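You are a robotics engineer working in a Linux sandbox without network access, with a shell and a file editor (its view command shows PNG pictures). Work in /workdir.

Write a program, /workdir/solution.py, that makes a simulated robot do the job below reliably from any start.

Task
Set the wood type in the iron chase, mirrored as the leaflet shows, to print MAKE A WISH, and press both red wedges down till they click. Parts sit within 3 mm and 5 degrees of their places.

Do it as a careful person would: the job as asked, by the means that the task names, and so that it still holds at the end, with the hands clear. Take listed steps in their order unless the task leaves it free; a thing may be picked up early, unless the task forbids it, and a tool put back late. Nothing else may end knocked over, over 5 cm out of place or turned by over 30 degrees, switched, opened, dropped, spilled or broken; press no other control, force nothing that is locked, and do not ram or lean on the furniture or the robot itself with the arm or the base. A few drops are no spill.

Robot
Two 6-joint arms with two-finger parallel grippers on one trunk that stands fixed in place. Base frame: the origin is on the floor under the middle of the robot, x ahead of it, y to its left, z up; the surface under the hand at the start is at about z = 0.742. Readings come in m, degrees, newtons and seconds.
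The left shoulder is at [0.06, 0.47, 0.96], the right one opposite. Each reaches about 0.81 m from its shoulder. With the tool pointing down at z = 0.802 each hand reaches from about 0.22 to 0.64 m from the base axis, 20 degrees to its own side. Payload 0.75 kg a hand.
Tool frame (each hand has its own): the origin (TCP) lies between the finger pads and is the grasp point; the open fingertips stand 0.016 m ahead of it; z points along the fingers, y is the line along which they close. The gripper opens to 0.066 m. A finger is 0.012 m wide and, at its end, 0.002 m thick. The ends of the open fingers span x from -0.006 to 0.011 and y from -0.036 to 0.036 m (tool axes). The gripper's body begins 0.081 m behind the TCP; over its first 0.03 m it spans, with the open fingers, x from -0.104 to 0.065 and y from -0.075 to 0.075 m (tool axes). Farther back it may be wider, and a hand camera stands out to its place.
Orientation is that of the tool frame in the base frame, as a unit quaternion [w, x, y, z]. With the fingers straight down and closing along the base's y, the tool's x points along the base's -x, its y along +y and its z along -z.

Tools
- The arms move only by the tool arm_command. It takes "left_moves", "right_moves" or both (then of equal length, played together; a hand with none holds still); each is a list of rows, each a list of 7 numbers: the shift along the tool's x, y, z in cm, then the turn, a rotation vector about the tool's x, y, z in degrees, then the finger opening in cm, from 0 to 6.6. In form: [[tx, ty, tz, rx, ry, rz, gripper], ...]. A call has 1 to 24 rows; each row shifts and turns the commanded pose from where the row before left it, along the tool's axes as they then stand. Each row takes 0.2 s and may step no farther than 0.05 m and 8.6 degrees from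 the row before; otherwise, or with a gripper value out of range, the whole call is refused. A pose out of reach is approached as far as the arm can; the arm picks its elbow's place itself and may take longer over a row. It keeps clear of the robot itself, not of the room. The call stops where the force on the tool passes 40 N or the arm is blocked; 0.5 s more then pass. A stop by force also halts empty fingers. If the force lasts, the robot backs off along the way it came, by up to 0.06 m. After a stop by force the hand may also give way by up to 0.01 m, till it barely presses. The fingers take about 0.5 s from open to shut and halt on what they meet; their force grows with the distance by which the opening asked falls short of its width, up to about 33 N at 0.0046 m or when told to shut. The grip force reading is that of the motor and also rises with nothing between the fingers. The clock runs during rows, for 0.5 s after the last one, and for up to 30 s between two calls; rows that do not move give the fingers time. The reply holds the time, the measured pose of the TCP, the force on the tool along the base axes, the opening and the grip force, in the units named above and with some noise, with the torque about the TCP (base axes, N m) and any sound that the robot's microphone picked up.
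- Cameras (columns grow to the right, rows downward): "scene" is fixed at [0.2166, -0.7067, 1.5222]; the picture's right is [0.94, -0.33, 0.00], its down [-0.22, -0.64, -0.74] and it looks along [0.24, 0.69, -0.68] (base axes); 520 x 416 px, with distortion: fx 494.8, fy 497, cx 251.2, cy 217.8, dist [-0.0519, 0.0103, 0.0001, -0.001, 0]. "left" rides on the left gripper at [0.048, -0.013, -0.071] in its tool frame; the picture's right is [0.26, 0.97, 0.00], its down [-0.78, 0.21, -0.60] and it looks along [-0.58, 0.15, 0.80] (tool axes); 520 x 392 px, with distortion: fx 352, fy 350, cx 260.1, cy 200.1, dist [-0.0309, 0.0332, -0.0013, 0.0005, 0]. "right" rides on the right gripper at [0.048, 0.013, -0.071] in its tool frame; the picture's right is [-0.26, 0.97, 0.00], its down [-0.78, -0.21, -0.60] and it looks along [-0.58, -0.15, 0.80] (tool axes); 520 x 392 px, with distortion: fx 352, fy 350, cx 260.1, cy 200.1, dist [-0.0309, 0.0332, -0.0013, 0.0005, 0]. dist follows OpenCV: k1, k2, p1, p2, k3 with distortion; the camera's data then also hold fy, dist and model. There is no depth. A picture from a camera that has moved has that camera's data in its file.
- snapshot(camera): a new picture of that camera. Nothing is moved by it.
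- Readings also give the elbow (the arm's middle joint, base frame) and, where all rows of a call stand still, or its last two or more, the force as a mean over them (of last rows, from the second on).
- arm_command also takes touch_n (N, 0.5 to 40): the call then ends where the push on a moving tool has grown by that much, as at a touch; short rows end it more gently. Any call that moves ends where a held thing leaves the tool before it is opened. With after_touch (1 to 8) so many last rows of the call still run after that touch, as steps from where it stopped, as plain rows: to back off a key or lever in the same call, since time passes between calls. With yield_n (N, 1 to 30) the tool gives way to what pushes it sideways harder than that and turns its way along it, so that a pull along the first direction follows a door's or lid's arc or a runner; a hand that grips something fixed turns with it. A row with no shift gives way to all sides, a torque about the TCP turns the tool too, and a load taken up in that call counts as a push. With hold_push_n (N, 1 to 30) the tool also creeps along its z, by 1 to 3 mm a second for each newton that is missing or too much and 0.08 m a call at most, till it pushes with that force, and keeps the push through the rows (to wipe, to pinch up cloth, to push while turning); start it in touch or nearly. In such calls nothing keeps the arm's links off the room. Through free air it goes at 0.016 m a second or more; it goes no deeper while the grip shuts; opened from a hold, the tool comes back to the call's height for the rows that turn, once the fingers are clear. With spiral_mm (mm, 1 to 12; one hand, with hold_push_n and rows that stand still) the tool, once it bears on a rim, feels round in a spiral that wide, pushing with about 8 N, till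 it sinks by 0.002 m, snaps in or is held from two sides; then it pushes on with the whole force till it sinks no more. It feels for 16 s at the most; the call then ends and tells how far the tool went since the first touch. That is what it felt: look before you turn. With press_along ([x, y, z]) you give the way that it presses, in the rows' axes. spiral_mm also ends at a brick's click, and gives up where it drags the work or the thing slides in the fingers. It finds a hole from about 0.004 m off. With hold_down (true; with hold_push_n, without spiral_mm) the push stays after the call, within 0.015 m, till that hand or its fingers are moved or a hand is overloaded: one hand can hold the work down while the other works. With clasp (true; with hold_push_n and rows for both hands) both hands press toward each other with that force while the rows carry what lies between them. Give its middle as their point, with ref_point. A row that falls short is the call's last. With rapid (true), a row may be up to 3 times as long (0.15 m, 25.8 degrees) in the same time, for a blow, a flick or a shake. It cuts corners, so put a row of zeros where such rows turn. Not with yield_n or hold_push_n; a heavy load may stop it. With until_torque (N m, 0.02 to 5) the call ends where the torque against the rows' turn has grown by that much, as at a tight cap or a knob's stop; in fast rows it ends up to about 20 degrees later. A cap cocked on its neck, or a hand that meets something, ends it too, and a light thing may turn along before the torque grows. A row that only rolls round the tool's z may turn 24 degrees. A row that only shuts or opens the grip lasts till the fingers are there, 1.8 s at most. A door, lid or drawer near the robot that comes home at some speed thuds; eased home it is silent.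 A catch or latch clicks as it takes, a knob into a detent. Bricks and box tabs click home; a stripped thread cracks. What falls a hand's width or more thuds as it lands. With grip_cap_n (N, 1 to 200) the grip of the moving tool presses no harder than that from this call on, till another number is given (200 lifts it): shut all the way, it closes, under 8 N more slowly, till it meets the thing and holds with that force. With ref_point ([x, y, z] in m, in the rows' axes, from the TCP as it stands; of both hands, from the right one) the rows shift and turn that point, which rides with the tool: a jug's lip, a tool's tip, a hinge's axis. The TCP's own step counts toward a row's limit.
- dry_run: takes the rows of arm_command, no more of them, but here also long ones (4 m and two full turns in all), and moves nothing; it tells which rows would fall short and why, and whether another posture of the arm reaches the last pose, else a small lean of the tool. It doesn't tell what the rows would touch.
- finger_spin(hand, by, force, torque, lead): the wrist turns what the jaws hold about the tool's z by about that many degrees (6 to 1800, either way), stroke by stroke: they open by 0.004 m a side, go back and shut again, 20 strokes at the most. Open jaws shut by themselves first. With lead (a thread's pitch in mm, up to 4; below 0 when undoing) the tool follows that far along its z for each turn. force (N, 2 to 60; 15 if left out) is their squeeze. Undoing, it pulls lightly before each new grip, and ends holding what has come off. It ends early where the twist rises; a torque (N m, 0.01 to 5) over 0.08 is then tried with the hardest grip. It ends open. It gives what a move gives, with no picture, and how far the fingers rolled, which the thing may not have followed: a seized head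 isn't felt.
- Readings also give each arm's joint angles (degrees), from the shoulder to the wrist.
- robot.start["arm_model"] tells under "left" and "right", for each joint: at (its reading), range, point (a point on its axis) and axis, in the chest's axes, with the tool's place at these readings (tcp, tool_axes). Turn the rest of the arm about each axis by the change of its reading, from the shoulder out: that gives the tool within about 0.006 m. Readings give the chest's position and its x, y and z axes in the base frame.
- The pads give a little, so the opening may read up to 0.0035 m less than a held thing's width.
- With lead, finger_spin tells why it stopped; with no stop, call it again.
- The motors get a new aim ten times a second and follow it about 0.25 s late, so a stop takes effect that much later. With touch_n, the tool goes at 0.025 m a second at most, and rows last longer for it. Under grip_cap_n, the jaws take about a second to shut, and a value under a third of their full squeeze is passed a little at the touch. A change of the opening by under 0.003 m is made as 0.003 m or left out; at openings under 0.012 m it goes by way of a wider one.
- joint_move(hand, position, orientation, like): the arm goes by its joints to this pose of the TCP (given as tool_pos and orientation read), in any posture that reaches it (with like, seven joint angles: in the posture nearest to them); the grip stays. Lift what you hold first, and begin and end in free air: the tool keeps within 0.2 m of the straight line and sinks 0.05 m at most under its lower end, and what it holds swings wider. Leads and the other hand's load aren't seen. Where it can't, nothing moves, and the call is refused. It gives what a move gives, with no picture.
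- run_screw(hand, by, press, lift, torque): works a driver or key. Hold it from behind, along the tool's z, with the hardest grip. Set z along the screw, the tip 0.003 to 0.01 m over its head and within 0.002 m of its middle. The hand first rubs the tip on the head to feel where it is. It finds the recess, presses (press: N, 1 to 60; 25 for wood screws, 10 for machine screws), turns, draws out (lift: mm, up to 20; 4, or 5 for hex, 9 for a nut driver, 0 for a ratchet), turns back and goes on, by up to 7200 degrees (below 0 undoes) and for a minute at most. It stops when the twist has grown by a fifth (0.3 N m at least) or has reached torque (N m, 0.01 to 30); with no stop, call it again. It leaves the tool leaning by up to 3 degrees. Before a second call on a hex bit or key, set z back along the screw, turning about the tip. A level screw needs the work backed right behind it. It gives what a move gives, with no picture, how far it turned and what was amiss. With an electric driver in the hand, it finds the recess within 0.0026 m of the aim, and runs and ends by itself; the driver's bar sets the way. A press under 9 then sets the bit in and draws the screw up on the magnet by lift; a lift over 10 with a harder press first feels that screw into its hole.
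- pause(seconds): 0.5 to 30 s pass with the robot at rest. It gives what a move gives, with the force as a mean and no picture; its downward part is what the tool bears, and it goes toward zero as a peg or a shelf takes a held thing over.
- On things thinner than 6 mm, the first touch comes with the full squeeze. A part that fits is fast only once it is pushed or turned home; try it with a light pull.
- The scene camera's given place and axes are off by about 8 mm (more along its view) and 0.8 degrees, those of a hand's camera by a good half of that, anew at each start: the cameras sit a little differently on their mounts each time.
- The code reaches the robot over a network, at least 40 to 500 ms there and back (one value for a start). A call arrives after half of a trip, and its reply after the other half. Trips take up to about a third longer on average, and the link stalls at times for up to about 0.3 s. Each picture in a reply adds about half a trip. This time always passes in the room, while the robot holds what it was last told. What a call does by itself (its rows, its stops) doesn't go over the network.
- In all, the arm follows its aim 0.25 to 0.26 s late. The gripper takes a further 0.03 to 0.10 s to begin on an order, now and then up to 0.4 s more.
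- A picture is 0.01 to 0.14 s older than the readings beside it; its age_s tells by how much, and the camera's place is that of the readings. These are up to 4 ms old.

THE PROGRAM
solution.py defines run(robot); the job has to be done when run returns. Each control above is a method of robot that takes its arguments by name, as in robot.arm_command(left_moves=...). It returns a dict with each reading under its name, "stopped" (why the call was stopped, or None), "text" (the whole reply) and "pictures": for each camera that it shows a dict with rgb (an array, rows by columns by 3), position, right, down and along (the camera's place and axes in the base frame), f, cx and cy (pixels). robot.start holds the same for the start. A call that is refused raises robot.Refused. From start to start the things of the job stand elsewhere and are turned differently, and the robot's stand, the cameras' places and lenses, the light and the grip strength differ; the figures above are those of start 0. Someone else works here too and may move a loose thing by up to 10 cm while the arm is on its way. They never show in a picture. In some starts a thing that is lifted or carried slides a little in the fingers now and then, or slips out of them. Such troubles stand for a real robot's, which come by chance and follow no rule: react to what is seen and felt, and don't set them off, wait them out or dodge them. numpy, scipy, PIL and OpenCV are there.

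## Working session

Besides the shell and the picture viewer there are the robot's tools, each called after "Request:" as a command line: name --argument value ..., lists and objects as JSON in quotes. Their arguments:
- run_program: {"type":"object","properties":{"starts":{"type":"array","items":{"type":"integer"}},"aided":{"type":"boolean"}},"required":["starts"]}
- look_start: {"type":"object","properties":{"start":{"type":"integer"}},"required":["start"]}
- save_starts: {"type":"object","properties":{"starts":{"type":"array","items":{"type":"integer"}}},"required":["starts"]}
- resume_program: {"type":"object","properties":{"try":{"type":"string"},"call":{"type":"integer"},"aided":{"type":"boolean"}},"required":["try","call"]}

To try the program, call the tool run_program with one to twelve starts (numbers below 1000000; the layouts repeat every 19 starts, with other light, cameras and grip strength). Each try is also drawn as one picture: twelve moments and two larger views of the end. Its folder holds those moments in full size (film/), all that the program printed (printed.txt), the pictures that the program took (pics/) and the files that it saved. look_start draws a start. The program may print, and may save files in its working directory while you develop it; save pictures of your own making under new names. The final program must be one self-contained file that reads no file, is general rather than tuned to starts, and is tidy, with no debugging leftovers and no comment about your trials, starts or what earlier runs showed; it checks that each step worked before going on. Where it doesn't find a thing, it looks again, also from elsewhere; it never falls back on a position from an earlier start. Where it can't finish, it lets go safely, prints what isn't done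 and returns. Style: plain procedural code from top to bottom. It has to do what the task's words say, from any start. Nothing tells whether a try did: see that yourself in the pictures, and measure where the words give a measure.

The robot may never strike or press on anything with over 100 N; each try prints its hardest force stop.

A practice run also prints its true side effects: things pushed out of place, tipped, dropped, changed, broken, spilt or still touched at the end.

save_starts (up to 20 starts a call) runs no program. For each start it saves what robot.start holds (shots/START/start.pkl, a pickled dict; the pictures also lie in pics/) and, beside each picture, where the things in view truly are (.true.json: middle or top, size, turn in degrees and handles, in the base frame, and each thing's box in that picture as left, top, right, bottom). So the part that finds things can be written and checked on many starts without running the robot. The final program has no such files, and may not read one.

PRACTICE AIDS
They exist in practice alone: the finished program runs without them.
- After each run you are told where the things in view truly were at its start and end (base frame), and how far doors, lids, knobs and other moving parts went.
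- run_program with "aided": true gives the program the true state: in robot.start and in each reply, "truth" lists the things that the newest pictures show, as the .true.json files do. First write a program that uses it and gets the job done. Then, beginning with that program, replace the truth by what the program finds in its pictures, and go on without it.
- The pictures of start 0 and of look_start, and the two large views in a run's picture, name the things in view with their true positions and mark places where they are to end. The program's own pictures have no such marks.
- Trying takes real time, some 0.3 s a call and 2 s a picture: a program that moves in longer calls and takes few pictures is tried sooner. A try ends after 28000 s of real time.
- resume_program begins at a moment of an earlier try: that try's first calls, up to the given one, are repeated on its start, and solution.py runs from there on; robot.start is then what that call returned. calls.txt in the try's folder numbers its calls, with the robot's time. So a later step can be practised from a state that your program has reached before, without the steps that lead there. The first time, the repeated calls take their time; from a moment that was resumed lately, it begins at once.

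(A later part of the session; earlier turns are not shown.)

View /workdir/v/a.png

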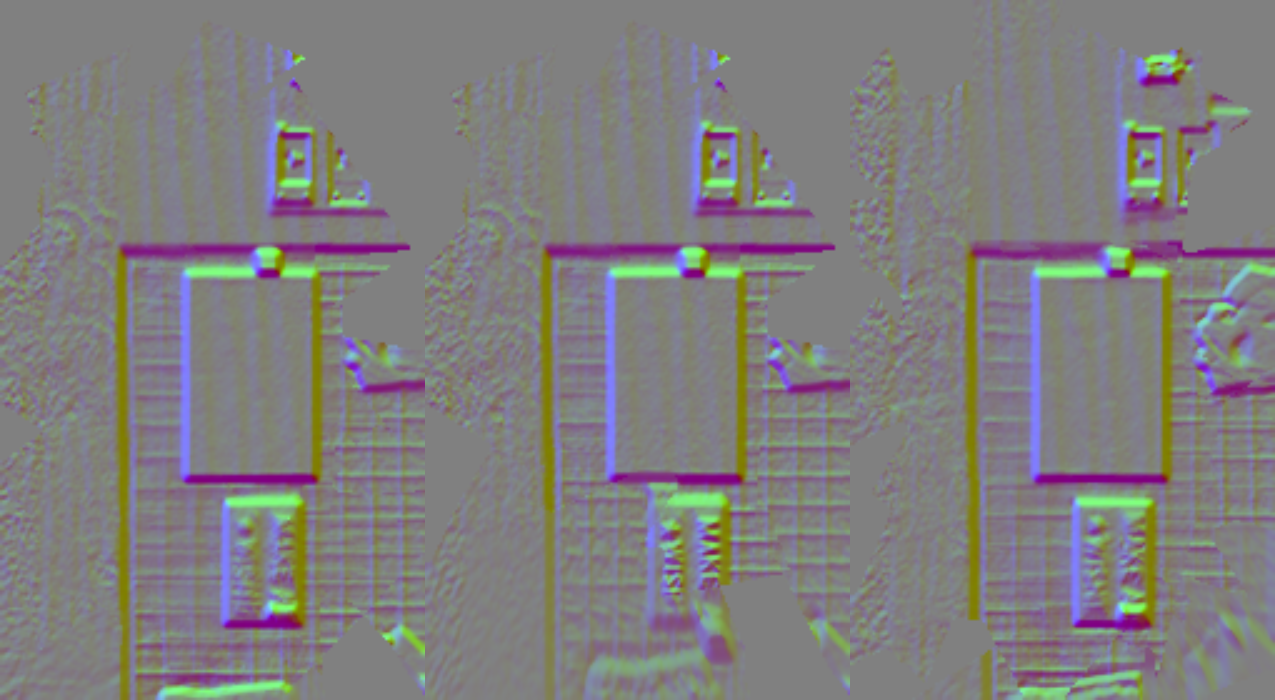

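```bash
cd /workdir && ls && wc -l src/*.py && cat final.py && cat build.sh
```

```text
__pycache__
again.py
base.py
both.py
build.sh
dev.py
e1.py
e2.py
e3.py
e4.py
e5.py
e6.py
ed.py
ends.py
exp1.py
exp2.py
exp3.py
exp4.py
fault.py
final.py
final_018.py
fr.py
grid.py
k1.py
k2.py
k3.py
k4.py
k5.py
layouts.py
lib.py
lint.py
mont.py
off.py
pic.py
pics
resume.py
runs
shots
solution.py
src
src_010
src_012
src_015
src_016
start0
stat.sh
stat2.sh
t.py
t1.py
t10.py
t11.py
t12.py
t13.py
t14.py
t15.py
t16.py
t17.py
t18.py
t19.py
t2.py
t20.py
t21.py
t22.py
t23.py
t24.py
t25.py
t26.py
t27.py
t28.py
t29.py
t3.py
t4.py
t5.py
t6.py
t7.py
t8.py
t9.py
tour.py
tplan.py
v
   91 src/10_geometry.py
  231 src/20_arms.py
  149 src/30_camera.py
  162 src/40_shapes.py
  175 src/50_seeing.py
  119 src/55_finding.py
  217 src/60_planning.py
  214 src/70_looking.py
  309 src/80_handling.py
   35 src/90_main.py
 1702 total
import glob,re
HEAD='''"""Sets MAKE A WISH in wood type in the iron chase and locks both rows with the red wedges.

1. Each arm tours its side. The grid of the cutting mat calibrates it, and the same pictures show the chase, the
   tray and the parts, which are found by fitting their outlines.
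2. Slot by slot, the part is brought to the left hand (by way of free spots, where it has to change hands or be
   turned), lowered into its channel, slid home and looked at.
3. Each wedge is set behind its row and pressed until it clicks. Then everything is looked over.

Poses are 4 x 4 matrices in metres, in the frame of the mat's grid.
"""
'''
s=''.join(open(f).read() for f in sorted(glob.glob('src/*.py')))
s=''.join(l for l in s.splitlines(True) if not re.match(r'\s*(note|keep)\(',l))
s=re.sub(r'\n{4,}','\n\n\n',s)
s=re.sub(r'(?<!\n\n)\n(# -{20})',r'\n\n\n\1',s)
s=re.sub(r'\n{4,}','\n\n\n',s)
open('solution.py','w').write(HEAD+s)
#!/bin/bash
cd /workdir; cat src/*.py $1 dev.py > solution.py; python3 -m py_compile solution.py && echo built
```

```bash
cd /workdir && cat src/80_handling.py src/90_main.py
```

```text
# ---------------------------------------------------------------- picking up and putting down

def holding(arm):
    load = arm['load']
    return load is not None and -4.5 * MM < arm['width'] - gripped_width(load['kind'], inverse(load['pose'])) < 3 * MM


def rise(arm, height):
    """Goes straight up, as far as that is within reach."""
    while height > 0.02 and margin(arm, lifted(tool(arm), height)) < -4:
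        height -= 0.005
    move(arm, lifted(tool(arm), height), pace=0.012)


def grip(arm, kind, pose, grasp):
    """Shuts the fingers on a part at this pose; they centre it and turn it as the grasp has it."""
    set_opening(arm, 0)
    held = inverse(grasp)
    held[[0, 2], 3] = (inverse(tool(arm)) @ pose)[[0, 2], 3]
    arm['load'] = {'kind': kind, 'pose': held}
    note('  width', arm['width'] * 1000, gripped_width(kind, grasp) * 1000)
    if not holding(arm):
        raise Trouble('the fingers did not close on the part')


def pick(scene, step):
    """Looks at the part from close by and grips it. False if it is not as it was thought to be."""
    arm, part = step['arm'], step['part']
    place, planned = part['pose'][:3, 3], as_gripped(part['pose'], *step['slack']) @ step['grasp']
    take_turn(scene, arm)
    set_opening(arm, step['opening'] + 10 * MM)
    viewpoint = lifted(planned @ shift(0, 0, -0.04), 0.012)
    travel(scene, arm, lifted(viewpoint, max(0, -room_under(height_map(scene), viewpoint, arm['opening']))))
    recognise(scene, [look(arm)], place, 0.065)
    if not any(other is part for other in scene['loose']):
        if part['kind'] in missing_kinds(scene):
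            search_near(scene, place)
        return False
    goal = as_gripped(part['pose'], *step['slack']) @ step['grasp']
    unmoved = (np.array(apart(planned, goal)) < (2 * MM, 2)).all()
    room = room_under(height_map(scene, without=part), planned if unmoved else goal, step['opening'])
    if margin(arm, goal) < -2 or room < 0:
        note('no longer clear')
        return False
    tips = apply(goal, TIP[None])[0, 2]
    hover = lifted(goal, corners(part['kind'], part['pose'])[:, 2].max() + 9 * MM - tips)
    arm['opening'] = step['opening']
    move(arm, lifted(hover, max(0, tool(arm)[2, 3] - hover[2, 3] - 0.01)), hover, pace=0.015)
    settle(arm, hover, np.array([1.5, 1.5, 3]) * MM)
    move(arm, goal, pace=0.007, learn=0)
    note('  at grasp', change(goal, tool(arm))[:3] * 1000)
    if tool(arm)[2, 3] - goal[2, 3] > 5.5 * MM:
        raise Trouble('the fingers met something on their way down')
    settle(arm, goal, np.array([3, 3, 2.5]) * MM, tries=1)
    scene['loose'] = [other for other in scene['loose'] if other is not part]
    grip(arm, part['kind'], part['pose'], step['grasp'])
    return True


def check_load(arm):
    """Sees how far the part has slid in the fingers. Returns what the picture shows around it."""
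    if not holding(arm):
        raise Trouble('the part has left the fingers')
    view, kind = look(arm), arm['load']['kind']
    freedom = np.r_[np.array([0.5 if kind in WIDTHS else 0.15, 0.5, 1]) * MM,
                    np.radians([0.5, 0.5 * (kind in GLYPHS), 1])]
    for sideways, least in (([0], 0.4), ([-4, 4, -8, 8], 0.6)):
        guesses = [view['tool'] @ shift(x * MM, 0, z * MM) @ arm['load']['pose']
                   for x in sideways for z in (0, 3, 6, 9, -3, -7)]
        pose, score, _ = best_fit([view], kind, guesses, np.kron(np.eye(2), view['tool'][:3, :3]) * freedom)
        note('  load' if score > least else '  load unclear', round(score, 2), 0, change(arm['load']['pose'], inverse(view['tool']) @ pose) * np.repeat([1000, 57.3], 3))
        if score > least:
            arm['load']['pose'] = inverse(view['tool']) @ pose
            keep('held', (kind, pose))
            break
    return past(view, kind, view['tool'] @ arm['load']['pose'])


def tool_for(arm, place):
    """The tool's pose that brings its load to a place."""
    goal = place @ inverse(arm['load']['pose'])
    if margin(arm, goal) < -4:
        raise Trouble('the place is out of reach with the part held like this')
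    return goal


def release(arm, play):
    """Opens a little and rises. Returns the part, at the pose where it was let go."""
    part = {'kind': arm['load']['kind'], 'pose': tool(arm) @ arm['load']['pose']}
    arm['load'] = None
    set_opening(arm, arm['width'] + play)
    rise(arm, 0.035)
    return part


def put_down(scene, arm, place):
    travel(scene, arm, tool_for(arm, lifted(place, 0.014)))
    check_load(arm)
    goal = tool_for(arm, place)
    lowest = room_under(height_map(scene), goal, arm['width'] + 10 * MM)
    move(arm, lifted(goal, 0.008), lifted(goal, np.clip(1.5 * MM - lowest, -2.5 * MM, 5 * MM)), pace=0.005, learn=0)
    note('  put', change(goal, tool(arm))[:3] * 1000, lowest * 1000)
    if tool(arm)[2, 3] - goal[2, 3] > 8 * MM:
        raise Trouble('something lies where the part was to be put down')
    part = release(arm, 11 * MM)
    part['pose'] = shift(*part['pose'][:2, 3] - place[:2, 3], 0) @ place
    scene['loose'].append(part)


def lay_aside(scene, arm):
    """Puts the load on a free spot nearby, but not here, lying as it best can."""
    heights, kind = height_map(scene), arm['load']['kind']
    for higher in (0, 5 * MM, 10 * MM):
        places = lifted(resting_places(scene, heights, kind, RESTS, tool(arm)[:2, 3]), higher)
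        costs = grasp_costs(arm, heights, kind, places, inverse(arm['load']['pose'])[None], (10 * MM,))[0][:, 0]
        away = distances(places, tool(arm))
        costs += away + (places[:, 2, 2] < 0.9) + 3 * (away < 0.12)
        if costs.min(initial=NEVER) < NEVER:
            return put_down(scene, arm, places[np.argmin(costs)])
    raise Trouble('there is no free spot for the part')


def free_hand(scene, arm):
    """Lays a load aside, or lets go of whatever the fingers touch, and rises."""
    if holding(arm):
        lay_aside(scene, arm)
    else:
        arm['load'] = None
        set_opening(arm, max(arm['width'] + 6 * MM, arm['opening']))
        rise(arm, 0.04)


def recover(scene):
    """After a trouble: frees the hands and looks what has become of things."""
    for arm in scene['arms'].values():
        place = tool(arm)[:3, 3]
        if arm['load'] or place[2] < MAT + 0.07:
            scene['loose'] = [part for part in scene['loose'] if np.linalg.norm(part['pose'][:3, 3] - place) > 0.04]
            free_hand(scene, arm)
            search_near(scene, np.r_[place[:2], MAT + 0.015])


# ---------------------------------------------------------------- setting the type

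def insert(scene, arm, slot):
    """Lowers the load into the channel a little short of its slot, slides it home and lets go."""
    kind, rim, veer = arm['load']['kind'], MAT + SIZES['chase'][2], 0.0
    gap = scene['gaps'][row_of(slot)]
    short = 0.4 * MM + gap / 2 if kind == 'wedge' else 4 * MM + gap
    travel(scene, arm, tool_for(arm, slot_pose(scene, slot) @ shift(-short, 0, 0.036)))
    for aside in np.array([0, 0, -1, 1, -2, 2, 0]) * MM:
        if not follow_chase(scene, [check_load(arm)]):
            raise Trouble('the chase is not where it was')
        along, across = scene['chase'][:3, :2].T
        entry = tool_for(arm, slot_pose(scene, slot) @ shift(-short, aside - veer, 0))
        tips = apply(entry, np.r_[finger_points(arm['width'], -1, [0]), finger_points(arm['width'], 1, [0])])
        drop = max(MM if kind == 'wedge' else 2.5 * MM, rim + 1.5 * MM - tips[:, 2].min())
        if drop > 8 * MM:
            raise Trouble('the part sits too deep between the fingers')
        hover, low = lifted(entry, CHANNEL[2] + 3.5 * MM), lifted(entry, drop)
        move(arm, hover, pace=0.008)
        settle(arm, hover, np.array([0.8, 2, 2.5]) * MM)
        move(arm, low, pace=0.004, learn=0)
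        miss = change(low, tool(arm))[:3]
        note('  down', miss * 1000, 'spare', round(drop * 1000, 1), arm['push'], 'aside', round((aside - veer) * 1000, 1))
        if miss[2] < 3 * MM:
            break
        veer = np.clip(across @ miss, -2 * MM, 2 * MM)
        short += 0.5 * MM * (kind != 'wedge')
        move(arm, lifted(hover, 0.012), pace=0.008, learn=0)
    else:
        raise Trouble('the part does not go into the channel')
    if kind != 'wedge':
        slide = along * (short + 3 * MM) + across * (across @ miss) + UP * max(0, miss[2])
        move(arm, shift(*slide) @ low, pace=0.003, learn=0)
        note('  slid', change(low, tool(arm))[:3] * 1000)
    release(arm, 9 * MM)


def grip_in_slot(scene, arm, slot, grasp, offset):
    """Takes up a part that sits badly in its slot; the closing fingers straighten it."""
    kind, pose = SLOTS[slot][0], slot_pose(scene, slot) @ shift(offset[0], 0, offset[2])
    goal = lifted(pose @ grasp, 2 * MM)
    set_opening(arm, gripped_width(kind, grasp) + 22 * MM)
    move(arm, lifted(goal, 0.025), goal, pace=0.007, learn=0)
    grip(arm, kind, pose, grasp)


def accept(scene, slot, offset, gap):
    """Counts a part as set if it stands low enough and leaves no more than this gap, which the next one closes."""
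    kind = SLOTS[slot][0]
    if -gap < offset[0] < 4 * MM and abs(offset[1]) < 3 * MM and offset[2] < (7 if kind == 'wedge' else 3.5) * MM:
        scene['gaps'][row_of(slot)] = max(0, -offset[0])
        scene['set'].append({'kind': kind, 'pose': slot_pose(scene, slot)})
        scene['loose'] = [part for part in scene['loose'] if not overlap(part, scene['set'][-1])]
    return len(scene['set']) > slot


def set_part(scene, step, slot):
    """Sets the held part in its slot, and again if it is not then seen to sit there."""
    arm, offset = step['arm'], None
    arm['load']['pose'] = arm['load']['pose'] @ step['twin']
    for attempt, gap in enumerate(np.array([2.5, 3.5, 5]) * MM):
        if attempt:
            grip_in_slot(scene, arm, slot, inverse(step['twin']) @ step['grasp'], MM * UP if offset is None else offset)
        insert(scene, arm, slot)
        views = [look(arm)]
        follow_chase(scene, views)
        offset = seen_in_slot(scene, views, slot, CONVINCING)
        if offset is not None and accept(scene, slot, offset, gap):
            return
    raise Trouble('the part does not sit in its slot')


def found_in_slot(scene, slot):
    """Whether a part that counts as loose already stands in the slot."""
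    kind = SLOTS[slot][0]
    places = [inverse(slot_pose(scene, slot)) @ part['pose'] @ twin
              for part in scene['loose'] if part['kind'] == kind for twin in twins(kind)]
    return any(apart(np.eye(4), place)[1] < 5 and accept(scene, slot, place[:3, 3], 5 * MM) for place in places)


def fill_up_to(scene, last):
    """Brings a part of the right kind to each empty slot up to this one, in as many moves as that takes."""
    searches, troubled = 0, False
    scene['stops'].clear()
    for _ in range(24):
        try:
            if troubled:
                recover(scene)
                troubled = False
            slot = len(scene['set'])
            if slot > last:
                return
            if found_in_slot(scene, slot):
                continue
            kind = SLOTS[slot][0]
            for part in scene['loose']:
                if kind == part['kind'] == 'wedge' and not part.get('checked'):
                    check_taper(scene, part)
            step = best_step(scene, kind, slot_pose(scene, slot))
            if step is None:
                searches += 1
                if searches > 2:
                    break
                search_everywhere(scene)
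                continue
            note('STEP', kind, step['arm']['side'], 'final' * int(step['final']), round(step['cost'], 1), step['slack'], step['part']['pose'][:3, 3] * 1000, '->', step.get('to', np.eye(4))[:3, 3] * 1000)
            if not pick(scene, step):
                continue
            if step['final']:
                set_part(scene, step, slot)
            else:
                put_down(scene, step['arm'], step['to'])
                scene['stops'].append(step['to'])
        except Trouble as trouble:
            note('TROUBLE', trouble)
            print('Trying again, as', trouble)
            troubled = True
    if len(scene['set']) <= last:
        raise Trouble(f'the part "{kinds_to_set(scene)[0]}" could not be set')


def press(scene, slot, force):
    """Presses on the top of a part in its slot with the closed fingertips."""
    arm, kind = scene['arms']['left'], SLOTS[slot][0]
    top = slot_pose(scene, slot)[:3, 3] + UP * (SIZES[kind][2] / 2 + RELIEF * (kind in GLYPHS) + MM)
    poses = np.array([hand_pose(top, heading(scene['chase']) + yaw, pitch) @ shift(*-TIP)
                      for pitch in (0, 5, -5, 10, -10, 20, -20) for yaw in (0, 180)])
    goal = min(poses[np.flatnonzero(margin(arm, poses) > 3)[:2]], default=poses[0],
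               key=lambda pose: apart(pose, tool(arm))[1])
    take_turn(scene, arm)
    arm['opening'] = 4 * MM
    travel(scene, arm, lifted(goal, 9 * MM))
    settle(arm, lifted(goal, 9 * MM), np.array([2, 1.2, 3]) * MM)
    move(arm, goal, pace=0.004, learn=0)
    bear_down(arm, force)
    rise(arm, 0.035)


def lock(scene, slot, clicks):
    """Presses a wedge down until the count of clicks has grown."""
    arm = scene['arms']['left']
    for _ in range(4):
        if arm['clicks'] > clicks:
            break
        try:
            press(scene, slot, 32)
        except Trouble as trouble:
            note('TROUBLE', trouble)
            print('While pressing a wedge:', trouble)
            rise(arm, 0.035)
        if arm['clicks'] == clicks:
            look_at_chase(scene)
    return arm['clicks'] > clicks


def inspect(scene):
    """Looks over all that is set and presses down what stands high. Returns the slots that are not right."""
    for attempt in range(3):
        views = look_at_chase(scene)
        offsets = {slot: seen_in_slot(scene, views, slot, 0.2) for slot in range(len(scene['set']))}
        high = [slot for slot, offset in offsets.items() if offset is not None and offset[2] > 2.8 * MM]
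        if not high or attempt == 2:
            return [slot for slot, offset in offsets.items() if offset is None or np.abs(offset).max() > 3 * MM]
        for slot in high:
            press(scene, slot, 14)


def withdraw(scene):
    """Lays down what is still held and takes the hands clear."""
    for arm in scene['arms'].values():
        for _ in range(3):
            try:
                if arm['load'] or tool(arm)[2, 3] < MAT + 0.05:
                    free_hand(scene, arm)
                park(scene, arm)
                break
            except Trouble as trouble:
                print('While withdrawing:', trouble)


def run(robot):
    scene = {'arms': {side: make_arm(robot, side) for side in ('left', 'right')},
             'loose': [], 'set': [], 'stops': [], 'gaps': dict.fromkeys(ROWS, 0.0)}
    keep('scene', scene)
    try:
        get_bearings(scene)
        note([(p['kind'], round(p['support'], 2)) for p in scene['loose']])
        for slot in TYPE_SLOTS:
            fill_up_to(scene, slot)
        inspect(scene)
        for slot in WEDGE_SLOTS:
            clicks = scene['arms']['left']['clicks']
            fill_up_to(scene, slot)
            if not lock(scene, slot, clicks):
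                print('Not done: a wedge has not clicked')
        for slot in inspect(scene):
            print(f'Not sure: the part "{SLOTS[slot][0]}" is not seen to sit in its place')
    except Trouble as trouble:
        print(f'Not done: {trouble}; still to be set:', ', '.join(kinds_to_set(scene)) or 'nothing')
    withdraw(scene)
```

```bash
cd /workdir && cat src/70_looking.py src/55_finding.py
```

```text
# ---------------------------------------------------------------- looking around

PARKED = {'left': (0.30, 0.40, 0.95), 'right': (0.30, -0.40, 0.95)}
# Position, yaw, pitch and roll of views that cover each arm's side and turn all of its joints.
TOURS = {
    'left': [((0.42, 0.13, 0.97), 20, 35, 5), ((0.32, 0.02, 0.99), 10, 25, 10), ((0.46, 0.03, 0.96), 50, 40, 10),
             ((0.38, 0.02, 0.97), 90, 25, -15), ((0.53, 0.07, 0.98), 120, 40, 5), ((0.55, 0.29, 0.87), 120, -10, 5),
             ((0.42, 0.34, 0.97), 40, 40, 15), ((0.55, 0.17, 0.94), -10, -10, 5), ((0.42, 0.31, 0.98), -170, 40, 0),
             ((0.47, 0.0, 0.94), 170, 35, 10), ((0.32, 0.15, 0.9), -90, 30, 0)],
    'right': [((0.32, -0.02, 0.91), -30, 40, -5), ((0.52, -0.06, 0.91), -90, 25, 0),
              ((0.31, -0.15, 0.92), -90, 35, 15), ((0.35, -0.27, 0.97), -20, 30, 5),
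              ((0.46, -0.32, 0.99), -30, 30, -10), ((0.51, -0.14, 0.92), 30, -10, -5),
              ((0.37, -0.18, 0.88), 90, -10, 5), ((0.27, -0.08, 0.93), 120, 35, -5),
              ((0.35, -0.11, 0.96), 140, 35, -10), ((0.42, -0.04, 0.95), 160, 40, 10),
              ((0.52, -0.03, 0.94), -160, 35, 5), ((0.3, -0.36, 0.99), 100, 25, 0), ((0.4, -0.36, 0.98), 30, 25, 0)]}
WORK_MIDDLE, WORK_REACH = np.array([0.43, -0.02]), np.array([0.24, 0.46])
SIGHT_LINE = np.array([-0.35, 0, 0.937])    # a line of sight that the fingers leave free, in the tool's axes


def as_read(arm, pose):
    """The true pose at which the readings show this one."""
    return tool_at(arm, backward(arm, pose))


def go(scene, arm, goal):
    if 'tray' in scene:
        travel(scene, arm, goal)
    else:
        move(arm, goal)


def park(scene, arm):
    goal = as_read(arm, hand_pose(PARKED[arm['side']], 0))
    if apart(tool(arm), goal)[0] > 0.02:
        go(scene, arm, goal)


def take_turn(scene, arm):
    """One arm works at a time; the other waits aside."""
    for other in scene['arms'].values():
        if other is not arm:
            park(scene, other)


def tour(scene, arm):
    """Pictures of the arm's whole side, from other places than last time. Before the work they calibrate it."""
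    take_turn(scene, arm)
    set_opening(arm, OPEN)
    views, aside = [], (0, 1, -1)[arm['tours'] % 3] * np.array([0, 0.03, 0, 0, 0, np.radians(15)])
    arm['tours'] += 1
    for stop in TOURS[arm['side']]:
        pose = as_read(arm, hand_pose(*stop))
        go(scene, arm, nudge(pose, aside) if margin(arm, nudge(pose, aside)) > 0 else pose)
        views.append(look(arm))
        seen = 'tray' not in scene and pose_on_grid(views[-1])
        if seen:
            arm['sightings'].append((arm['q'], seen[0], np.linalg.inv(np.linalg.cholesky(seen[1]))))
            calibrate(arm)
    if len(arm['sightings']) < 4:
        raise Trouble("the mat's grid is not to be seen")
    return views


def locate(views, kind):
    reach = WORK_REACH + 0.1
    found = candidates({}, views, [(kind, UPRIGHT, 0)], WORK_MIDDLE - reach, WORK_MIDDLE + reach, 2)
    note(kind, [round(c['support'], 2) for c in found])
    if not found or found[0]['support'] < 0.28:
        raise Trouble(f'the {kind} is not to be seen')
    return found[0]['pose']


def survey(scene):
    """Calibrates both arms in one frame, then finds the chase, the tray and the parts."""
    left, right = scene['arms']['left'], scene['arms']['right']
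    for arm in (left, right):
        arm['sightings'].clear()
        set_calibration(arm, np.zeros_like(CALIBRATION_SPREAD))
    left_views = tour(scene, left)
    right['base'] = shift(*np.r_[change(forward(left, left['q']), tool(left))[:2], 0])
    right_views = tour(scene, right)
    for view in left_views + right_views:
        place_view(scene['arms'][view['side']], view)
    tray = locate(right_views, 'tray')
    squares = [shift(x * GRID, y * GRID, 0) for x in (0, -1, 1) for y in (0, -1, 1)]
    note('squares', [round(support(left_views, 'tray', fit(left_views, 'tray', s @ tray, on_ground(0.3, 0.1)))[0], 2) for s in squares])
    square = max(squares, key=lambda square: support(left_views, 'tray', square @ tray)[0])
    right['base'] = square @ right['base']
    for view in right_views:
        place_view(right, view)
    scene['chase'], scene['tray'] = locate(left_views, 'chase'), square @ tray
    recognise(scene, left_views + right_views, WORK_MIDDLE, WORK_REACH)


def get_bearings(scene):
    for _ in range(3):
        try:
            return survey(scene)
        except Trouble as trouble:
            print('While looking around:', trouble)
    raise Trouble('the work place could not be made out')


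def look_at(scene, place, headings, distance, slant):
    """Pictures of a place, looking as nearly along each heading and as far from plumb as an arm can."""
    heights = cv2.dilate(height_map(scene), np.ones((9, 9)))
    choices = []
    for arm in scene['arms'].values():
        options = [(yaw, lean) for yaw in range(0, 360, 15) for lean in range(slant - 20, slant + 11, 10)]
        poses = np.array([hand_pose(place, yaw, 20 - lean) for yaw, lean in options])
        poses = poses @ shift(*-(arm['mount'][:3, 3] + SIGHT_LINE * distance))
        usable = (margin(arm, poses) > 3) & (room_under(heights, poses, OPEN) > 12 * MM)
        off = np.abs((np.array(options)[:, :1] - headings + 180) % 360 - 180) + np.abs(np.array(options)[:, 1:] - slant)
        costs = np.where(usable[:, None], off, NEVER)
        choices.append((costs.min(0).sum(), arm, poses[np.unique(costs.argmin(0))]))
    cost, arm, poses = min(choices, key=lambda choice: choice[0])
    if cost >= NEVER:
        return []
    take_turn(scene, arm)
    set_opening(arm, OPEN)
    views = []
    for pose in sorted(poses, key=lambda pose: joints_for(arm, pose)[5]):
        travel(scene, arm, pose)
        views.append(look(arm))
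    return views


def missing_kinds(scene):
    wanted, known = kinds_to_set(scene), [part['kind'] for part in scene['loose']]
    return [kind for kind in dict.fromkeys(wanted) if known.count(kind) < wanted.count(kind)]


def recognise_all(scene, views, place, reach):
    """Recognises the parts, and looks for those that are then missing in every way that they can lie."""
    recognise(scene, views, place, reach)
    note('missing', missing_kinds(scene))
    shapes = [(kind, rest, perch) for kind in missing_kinds(scene) for rest in RESTS for perch in PERCHES]
    if shapes:
        recognise(scene, views, place, reach, shapes)


def move_chase(scene, pose):
    for part in scene['set']:
        part['pose'] = pose @ inverse(scene['chase']) @ part['pose']
    scene['chase'] = pose


def follow_chase(scene, views):
    """The chase lies loose, so its place is renewed from each picture that shows enough. False if it has gone."""
    pose, score, coverage = best_fit(views, tuple(range(len(scene['set']))), [scene['chase']], on_ground(1.5, 0.5))
    note('    chase', round(score * max(1, 0.6 / max(coverage, 0.01)), 2), round(coverage, 2), change(scene['chase'], pose)[[0, 1, 5]] * [1000, 1000, 57.3])
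    if coverage < 0.1:
        return True
    if score * max(1, 0.6 / coverage) < 0.33:
        return False
    move_chase(scene, pose)
    return True


def look_at_chase(scene):
    """Pictures of the chase from three sides, with its place renewed."""
    views = look_at(scene, scene['chase'][:3, 3], (0, 90, 270), 0.25, 25)
    if not follow_chase(scene, views):
        move_chase(scene, locate(views, 'chase'))
    return views


def seen_in_slot(scene, views, slot, least):
    """How far a part lies from its slot (along the row, across and upward), or None if it is not seen there."""
    kind, pose = SLOTS[slot][0], slot_pose(scene, slot)
    freedom = np.kron(np.eye(2), pose[:3, :3]) * np.r_[np.array([3, 0.5, 2]) * MM, np.radians([0.5, 2, 1])]
    guesses = [pose @ shift(x * MM, 0, z * MM) for z in (0, 5, 10) for x in (0, -4)]
    seen, score, _ = best_fit(views, 'wedge top' if kind == 'wedge' else kind, guesses, freedom)
    note('  in slot', kind, round(score, 2), change(np.eye(4), inverse(pose) @ seen) * np.repeat([1000, 57.3], 3))
    keep('slot', (kind, seen))
    return (inverse(pose) @ seen)[:3, 3] if score > least and apart(pose, seen)[1] < 6 else None


def search_near(scene, place):
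    """Renews the parts around a place. By the chase, the last block counts as loose again if it is found astray."""
    doubted = None
    if inside('chase', scene['chase'], place[None], 0.04)[0]:
        views, last = look_at_chase(scene), len(scene['set']) - 1
        if last in TYPE_SLOTS and seen_in_slot(scene, views, last, 0.3) is None:
            doubted = scene['set'][last]
    views = look_at(scene, place, (0, 90, 180, 270), 0.26, 25)
    if doubted:
        scene['set'].pop()
    recognise_all(scene, views, place, 0.14)
    if doubted and doubted['kind'] in missing_kinds(scene):
        scene['set'].append(doubted)


def search_everywhere(scene):
    views = tour(scene, scene['arms']['right']) + tour(scene, scene['arms']['left'])
    if not follow_chase(scene, views_of(views, scene['chase'][:3, 3])):
        move_chase(scene, locate(views, 'chase'))
    scene['tray'], scene['loose'] = locate(views, 'tray'), []
    recognise_all(scene, views, WORK_MIDDLE, WORK_REACH)


def check_taper(scene, wedge):
    """Looks at a wedge from both ends to tell which way it tapers."""
    along = np.degrees(np.arctan2(wedge['pose'][1, 1], wedge['pose'][0, 1]))
    views = look_at(scene, wedge['pose'][:3, 3], (along, along + 180), 0.17, 45)
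    fits = [best_fit(views, 'wedge', [wedge['pose'] @ flip], on_ground(2, 4, 0.5))
            for flip in (np.eye(4), turn('y', 180))]
    note('taper', [round(f[1], 2) for f in fits])
    pose, score, _ = max(fits, key=lambda entry: entry[1])
    if score > CONVINCING:
        wedge['pose'] = pose
    wedge['checked'] = True


UPRIGHT = np.eye(4)
RESTS = [UPRIGHT, turn('y', 90), turn('x', 90), turn('x', 180), turn('y', -90), turn('x', -90)]
PERCHES = np.array([0, 8, 16, 25]) * MM
TILTS = [UPRIGHT] + [turn(axis, degrees) for axis in 'xy' for degrees in (-22, 22)]


def half_height(kind, pose):
    """From a thing's middle down to its lowest corner."""
    face_down = kind in GLYPHS and pose[2, 2] < -0.9
    return np.abs(pose[2, :3]) @ SIZES[kind] / 2 + RELIEF * face_down


def corners(kind, pose, border=0.0):
    signs = np.array([(x, y, z) for x in (-1, 1) for y in (-1, 1) for z in (-1, 1)])
    return apply(pose, signs * (SIZES[kind] / 2 + border))


def inside(kind, pose, points, border=0.0):
    return (np.abs(apply(inverse(pose), points)) < SIZES[kind] / 2 + border).all(-1)


def ground_under(scene, places):
    """Height of the mat, the tray's floor, the chase or a channel's floor under these places."""
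    if 'tray' not in scene:
        return np.full(places.shape[:-1], MAT)
    in_tray = inside('tray', scene['tray'], places, np.array([-4 * MM, -4 * MM, 1]))
    on_chase = inside('chase', scene['chase'], places, UP)
    along, across, _ = np.moveaxis(np.abs(apply(inverse(scene['chase']), places)), -1, 0)
    in_channel = (along < CHANNEL[0] / 2) & (np.abs(across - max(ROWS)) < CHANNEL[1] / 2)
    return MAT + TRAY_FLOOR * in_tray + SIZES['chase'][2] * on_chase - CHANNEL[2] * in_channel


def views_of(views, place, border=0):
    """The pictures that show a place from not too far."""
    def shows(view):
        x, y = pixels_of(view, place[None])[0]
        height, width = view['rgb'].shape[:2]
        return (border < x < width - border and border < y < height - border
                and 0.04 < apply(inverse(view['pose']), place[None])[0, 2] < 0.45)
    return [view for view in views if shows(view)]


def candidates(scene, views, shapes, low, high, count):
    """What the pictures suggest between two corners, the best first.

    A shape is a kind, the way it lies, and how high above the mat it is propped up (0: flat on the ground).
    """
    found, slopes = [], {}
    for kind, rest, perch in shapes:
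        large, layer = kind in ('chase', 'tray'), LIGHT if kind in WIDTHS else TINT
        step, half = 4 * MM if large else 1.4 * MM, half_height(kind, rest)
        x, y = np.meshgrid(*(np.arange(a, b, step) for a, b in zip(low, high)))
        ground = np.stack([x, y, np.full(x.shape, MAT + perch)], -1)
        if not perch:
            ground[..., 2] = ground_under(scene, ground)
        if (layer, half, perch) not in slopes:
            top = ground + UP * (2 * half + MM * (layer == LIGHT))
            slopes[layer, half, perch] = slopes_from_above(views, top, layer, 0.1 if kind == 'wedge' else -9)
        freedom = on_ground(4, 5, 4, 12) if perch else on_ground(4, 5, 0 if large else 0.7)
        two_ways = kind == 'chase' or (kind in GLYPHS and abs(rest[2, 2]) < 0.5)
        for cell, angle in matches(slopes[layer, half, perch], step, kind, rest, count):
            place = ground[cell] + UP * half
            near = views_of(views, place)
            for extra in range(0, 360, 90 if kind == 'wedge' else 180 if two_ways else 360):
                for tilt in TILTS if perch else TILTS[:1]:
                    pose = shift(*place) @ turn('z', angle + extra) @ tilt @ rest
                    if perch:
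                        pose = fit(near, kind, pose, freedom, (10, 7, 5))
                    pose = fit(near, kind, pose, freedom)
                    score = support(near, kind, pose)[0] - 0.05 * bool(perch)
                    if kind in GLYPHS and rest[2, 2] < 0.5:
                        score += 0.1 * lettering(near, kind, pose)
                    found.append({'kind': kind, 'pose': pose, 'support': score})
    return sorted(found, key=lambda part: -part['support'])


def overlap(one, other):
    def reaches(a, b):
        points = apply(a['pose'], np.r_[np.eye(3), -np.eye(3), [[0, 0, 0]]] * SIZES[a['kind']] * 0.35)
        return inside(b['kind'], b['pose'], points).any()
    return reaches(one, other) or reaches(other, one)


CONVINCING = 0.45
UNSEEN = 2.0                                # the rank of a known part that the pictures do not show
USUAL_SHAPES = [(kind, UPRIGHT, 0) for kind in WIDTHS] + [('wedge', RESTS[1], 0)]


def kinds_to_set(scene):
    return [kind for kind, _ in SLOTS[len(scene['set']):]]


def recognise(scene, views, place, reach, shapes=USUAL_SHAPES):
    """Renews the loose parts around a place: each spot goes to the shape that explains it best."""
    pool = []
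    for part in scene['loose']:
        near = views_of(views, part['pose'][:3, 3])
        pose, score, coverage = part['pose'], 0, 0
        if (np.abs(pose[:2, 3] - place[:2]) < reach).all():
            pose, score, coverage = best_fit(near, part['kind'], [pose], on_ground(2, 4))
            note('    again', part['kind'], round(score, 2), round(coverage, 2), change(part['pose'], pose)[[0, 1, 5]] * [1000, 1000, 57.3])
        if coverage < 0.6:
            pool.append((UNSEEN, part))
        elif score > CONVINCING - 0.1:
            part['pose'] = pose
            pool.append((score + (0.15 if part['kind'] == 'wedge' else 0.04), part))
    count = 2 if np.max(reach) < 0.1 else 4
    shapes = [shape for shape in shapes if shape[0] in kinds_to_set(scene)]
    for part in candidates(scene, views, shapes, place[:2] - reach, place[:2] + reach, count):
        if part['support'] > CONVINCING and not any(overlap(part, other) for other in scene['set']):
            pool.append((part['support'], part))
    scene['loose'], wanted = [], kinds_to_set(scene)
    for score, part in sorted(pool, key=lambda entry: -entry[0]):
        if part['kind'] in wanted and not any(overlap(part, other) for other in scene['loose']):
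            scene['loose'].append(part)
            if score < UNSEEN:
                wanted.remove(part['kind'])
```

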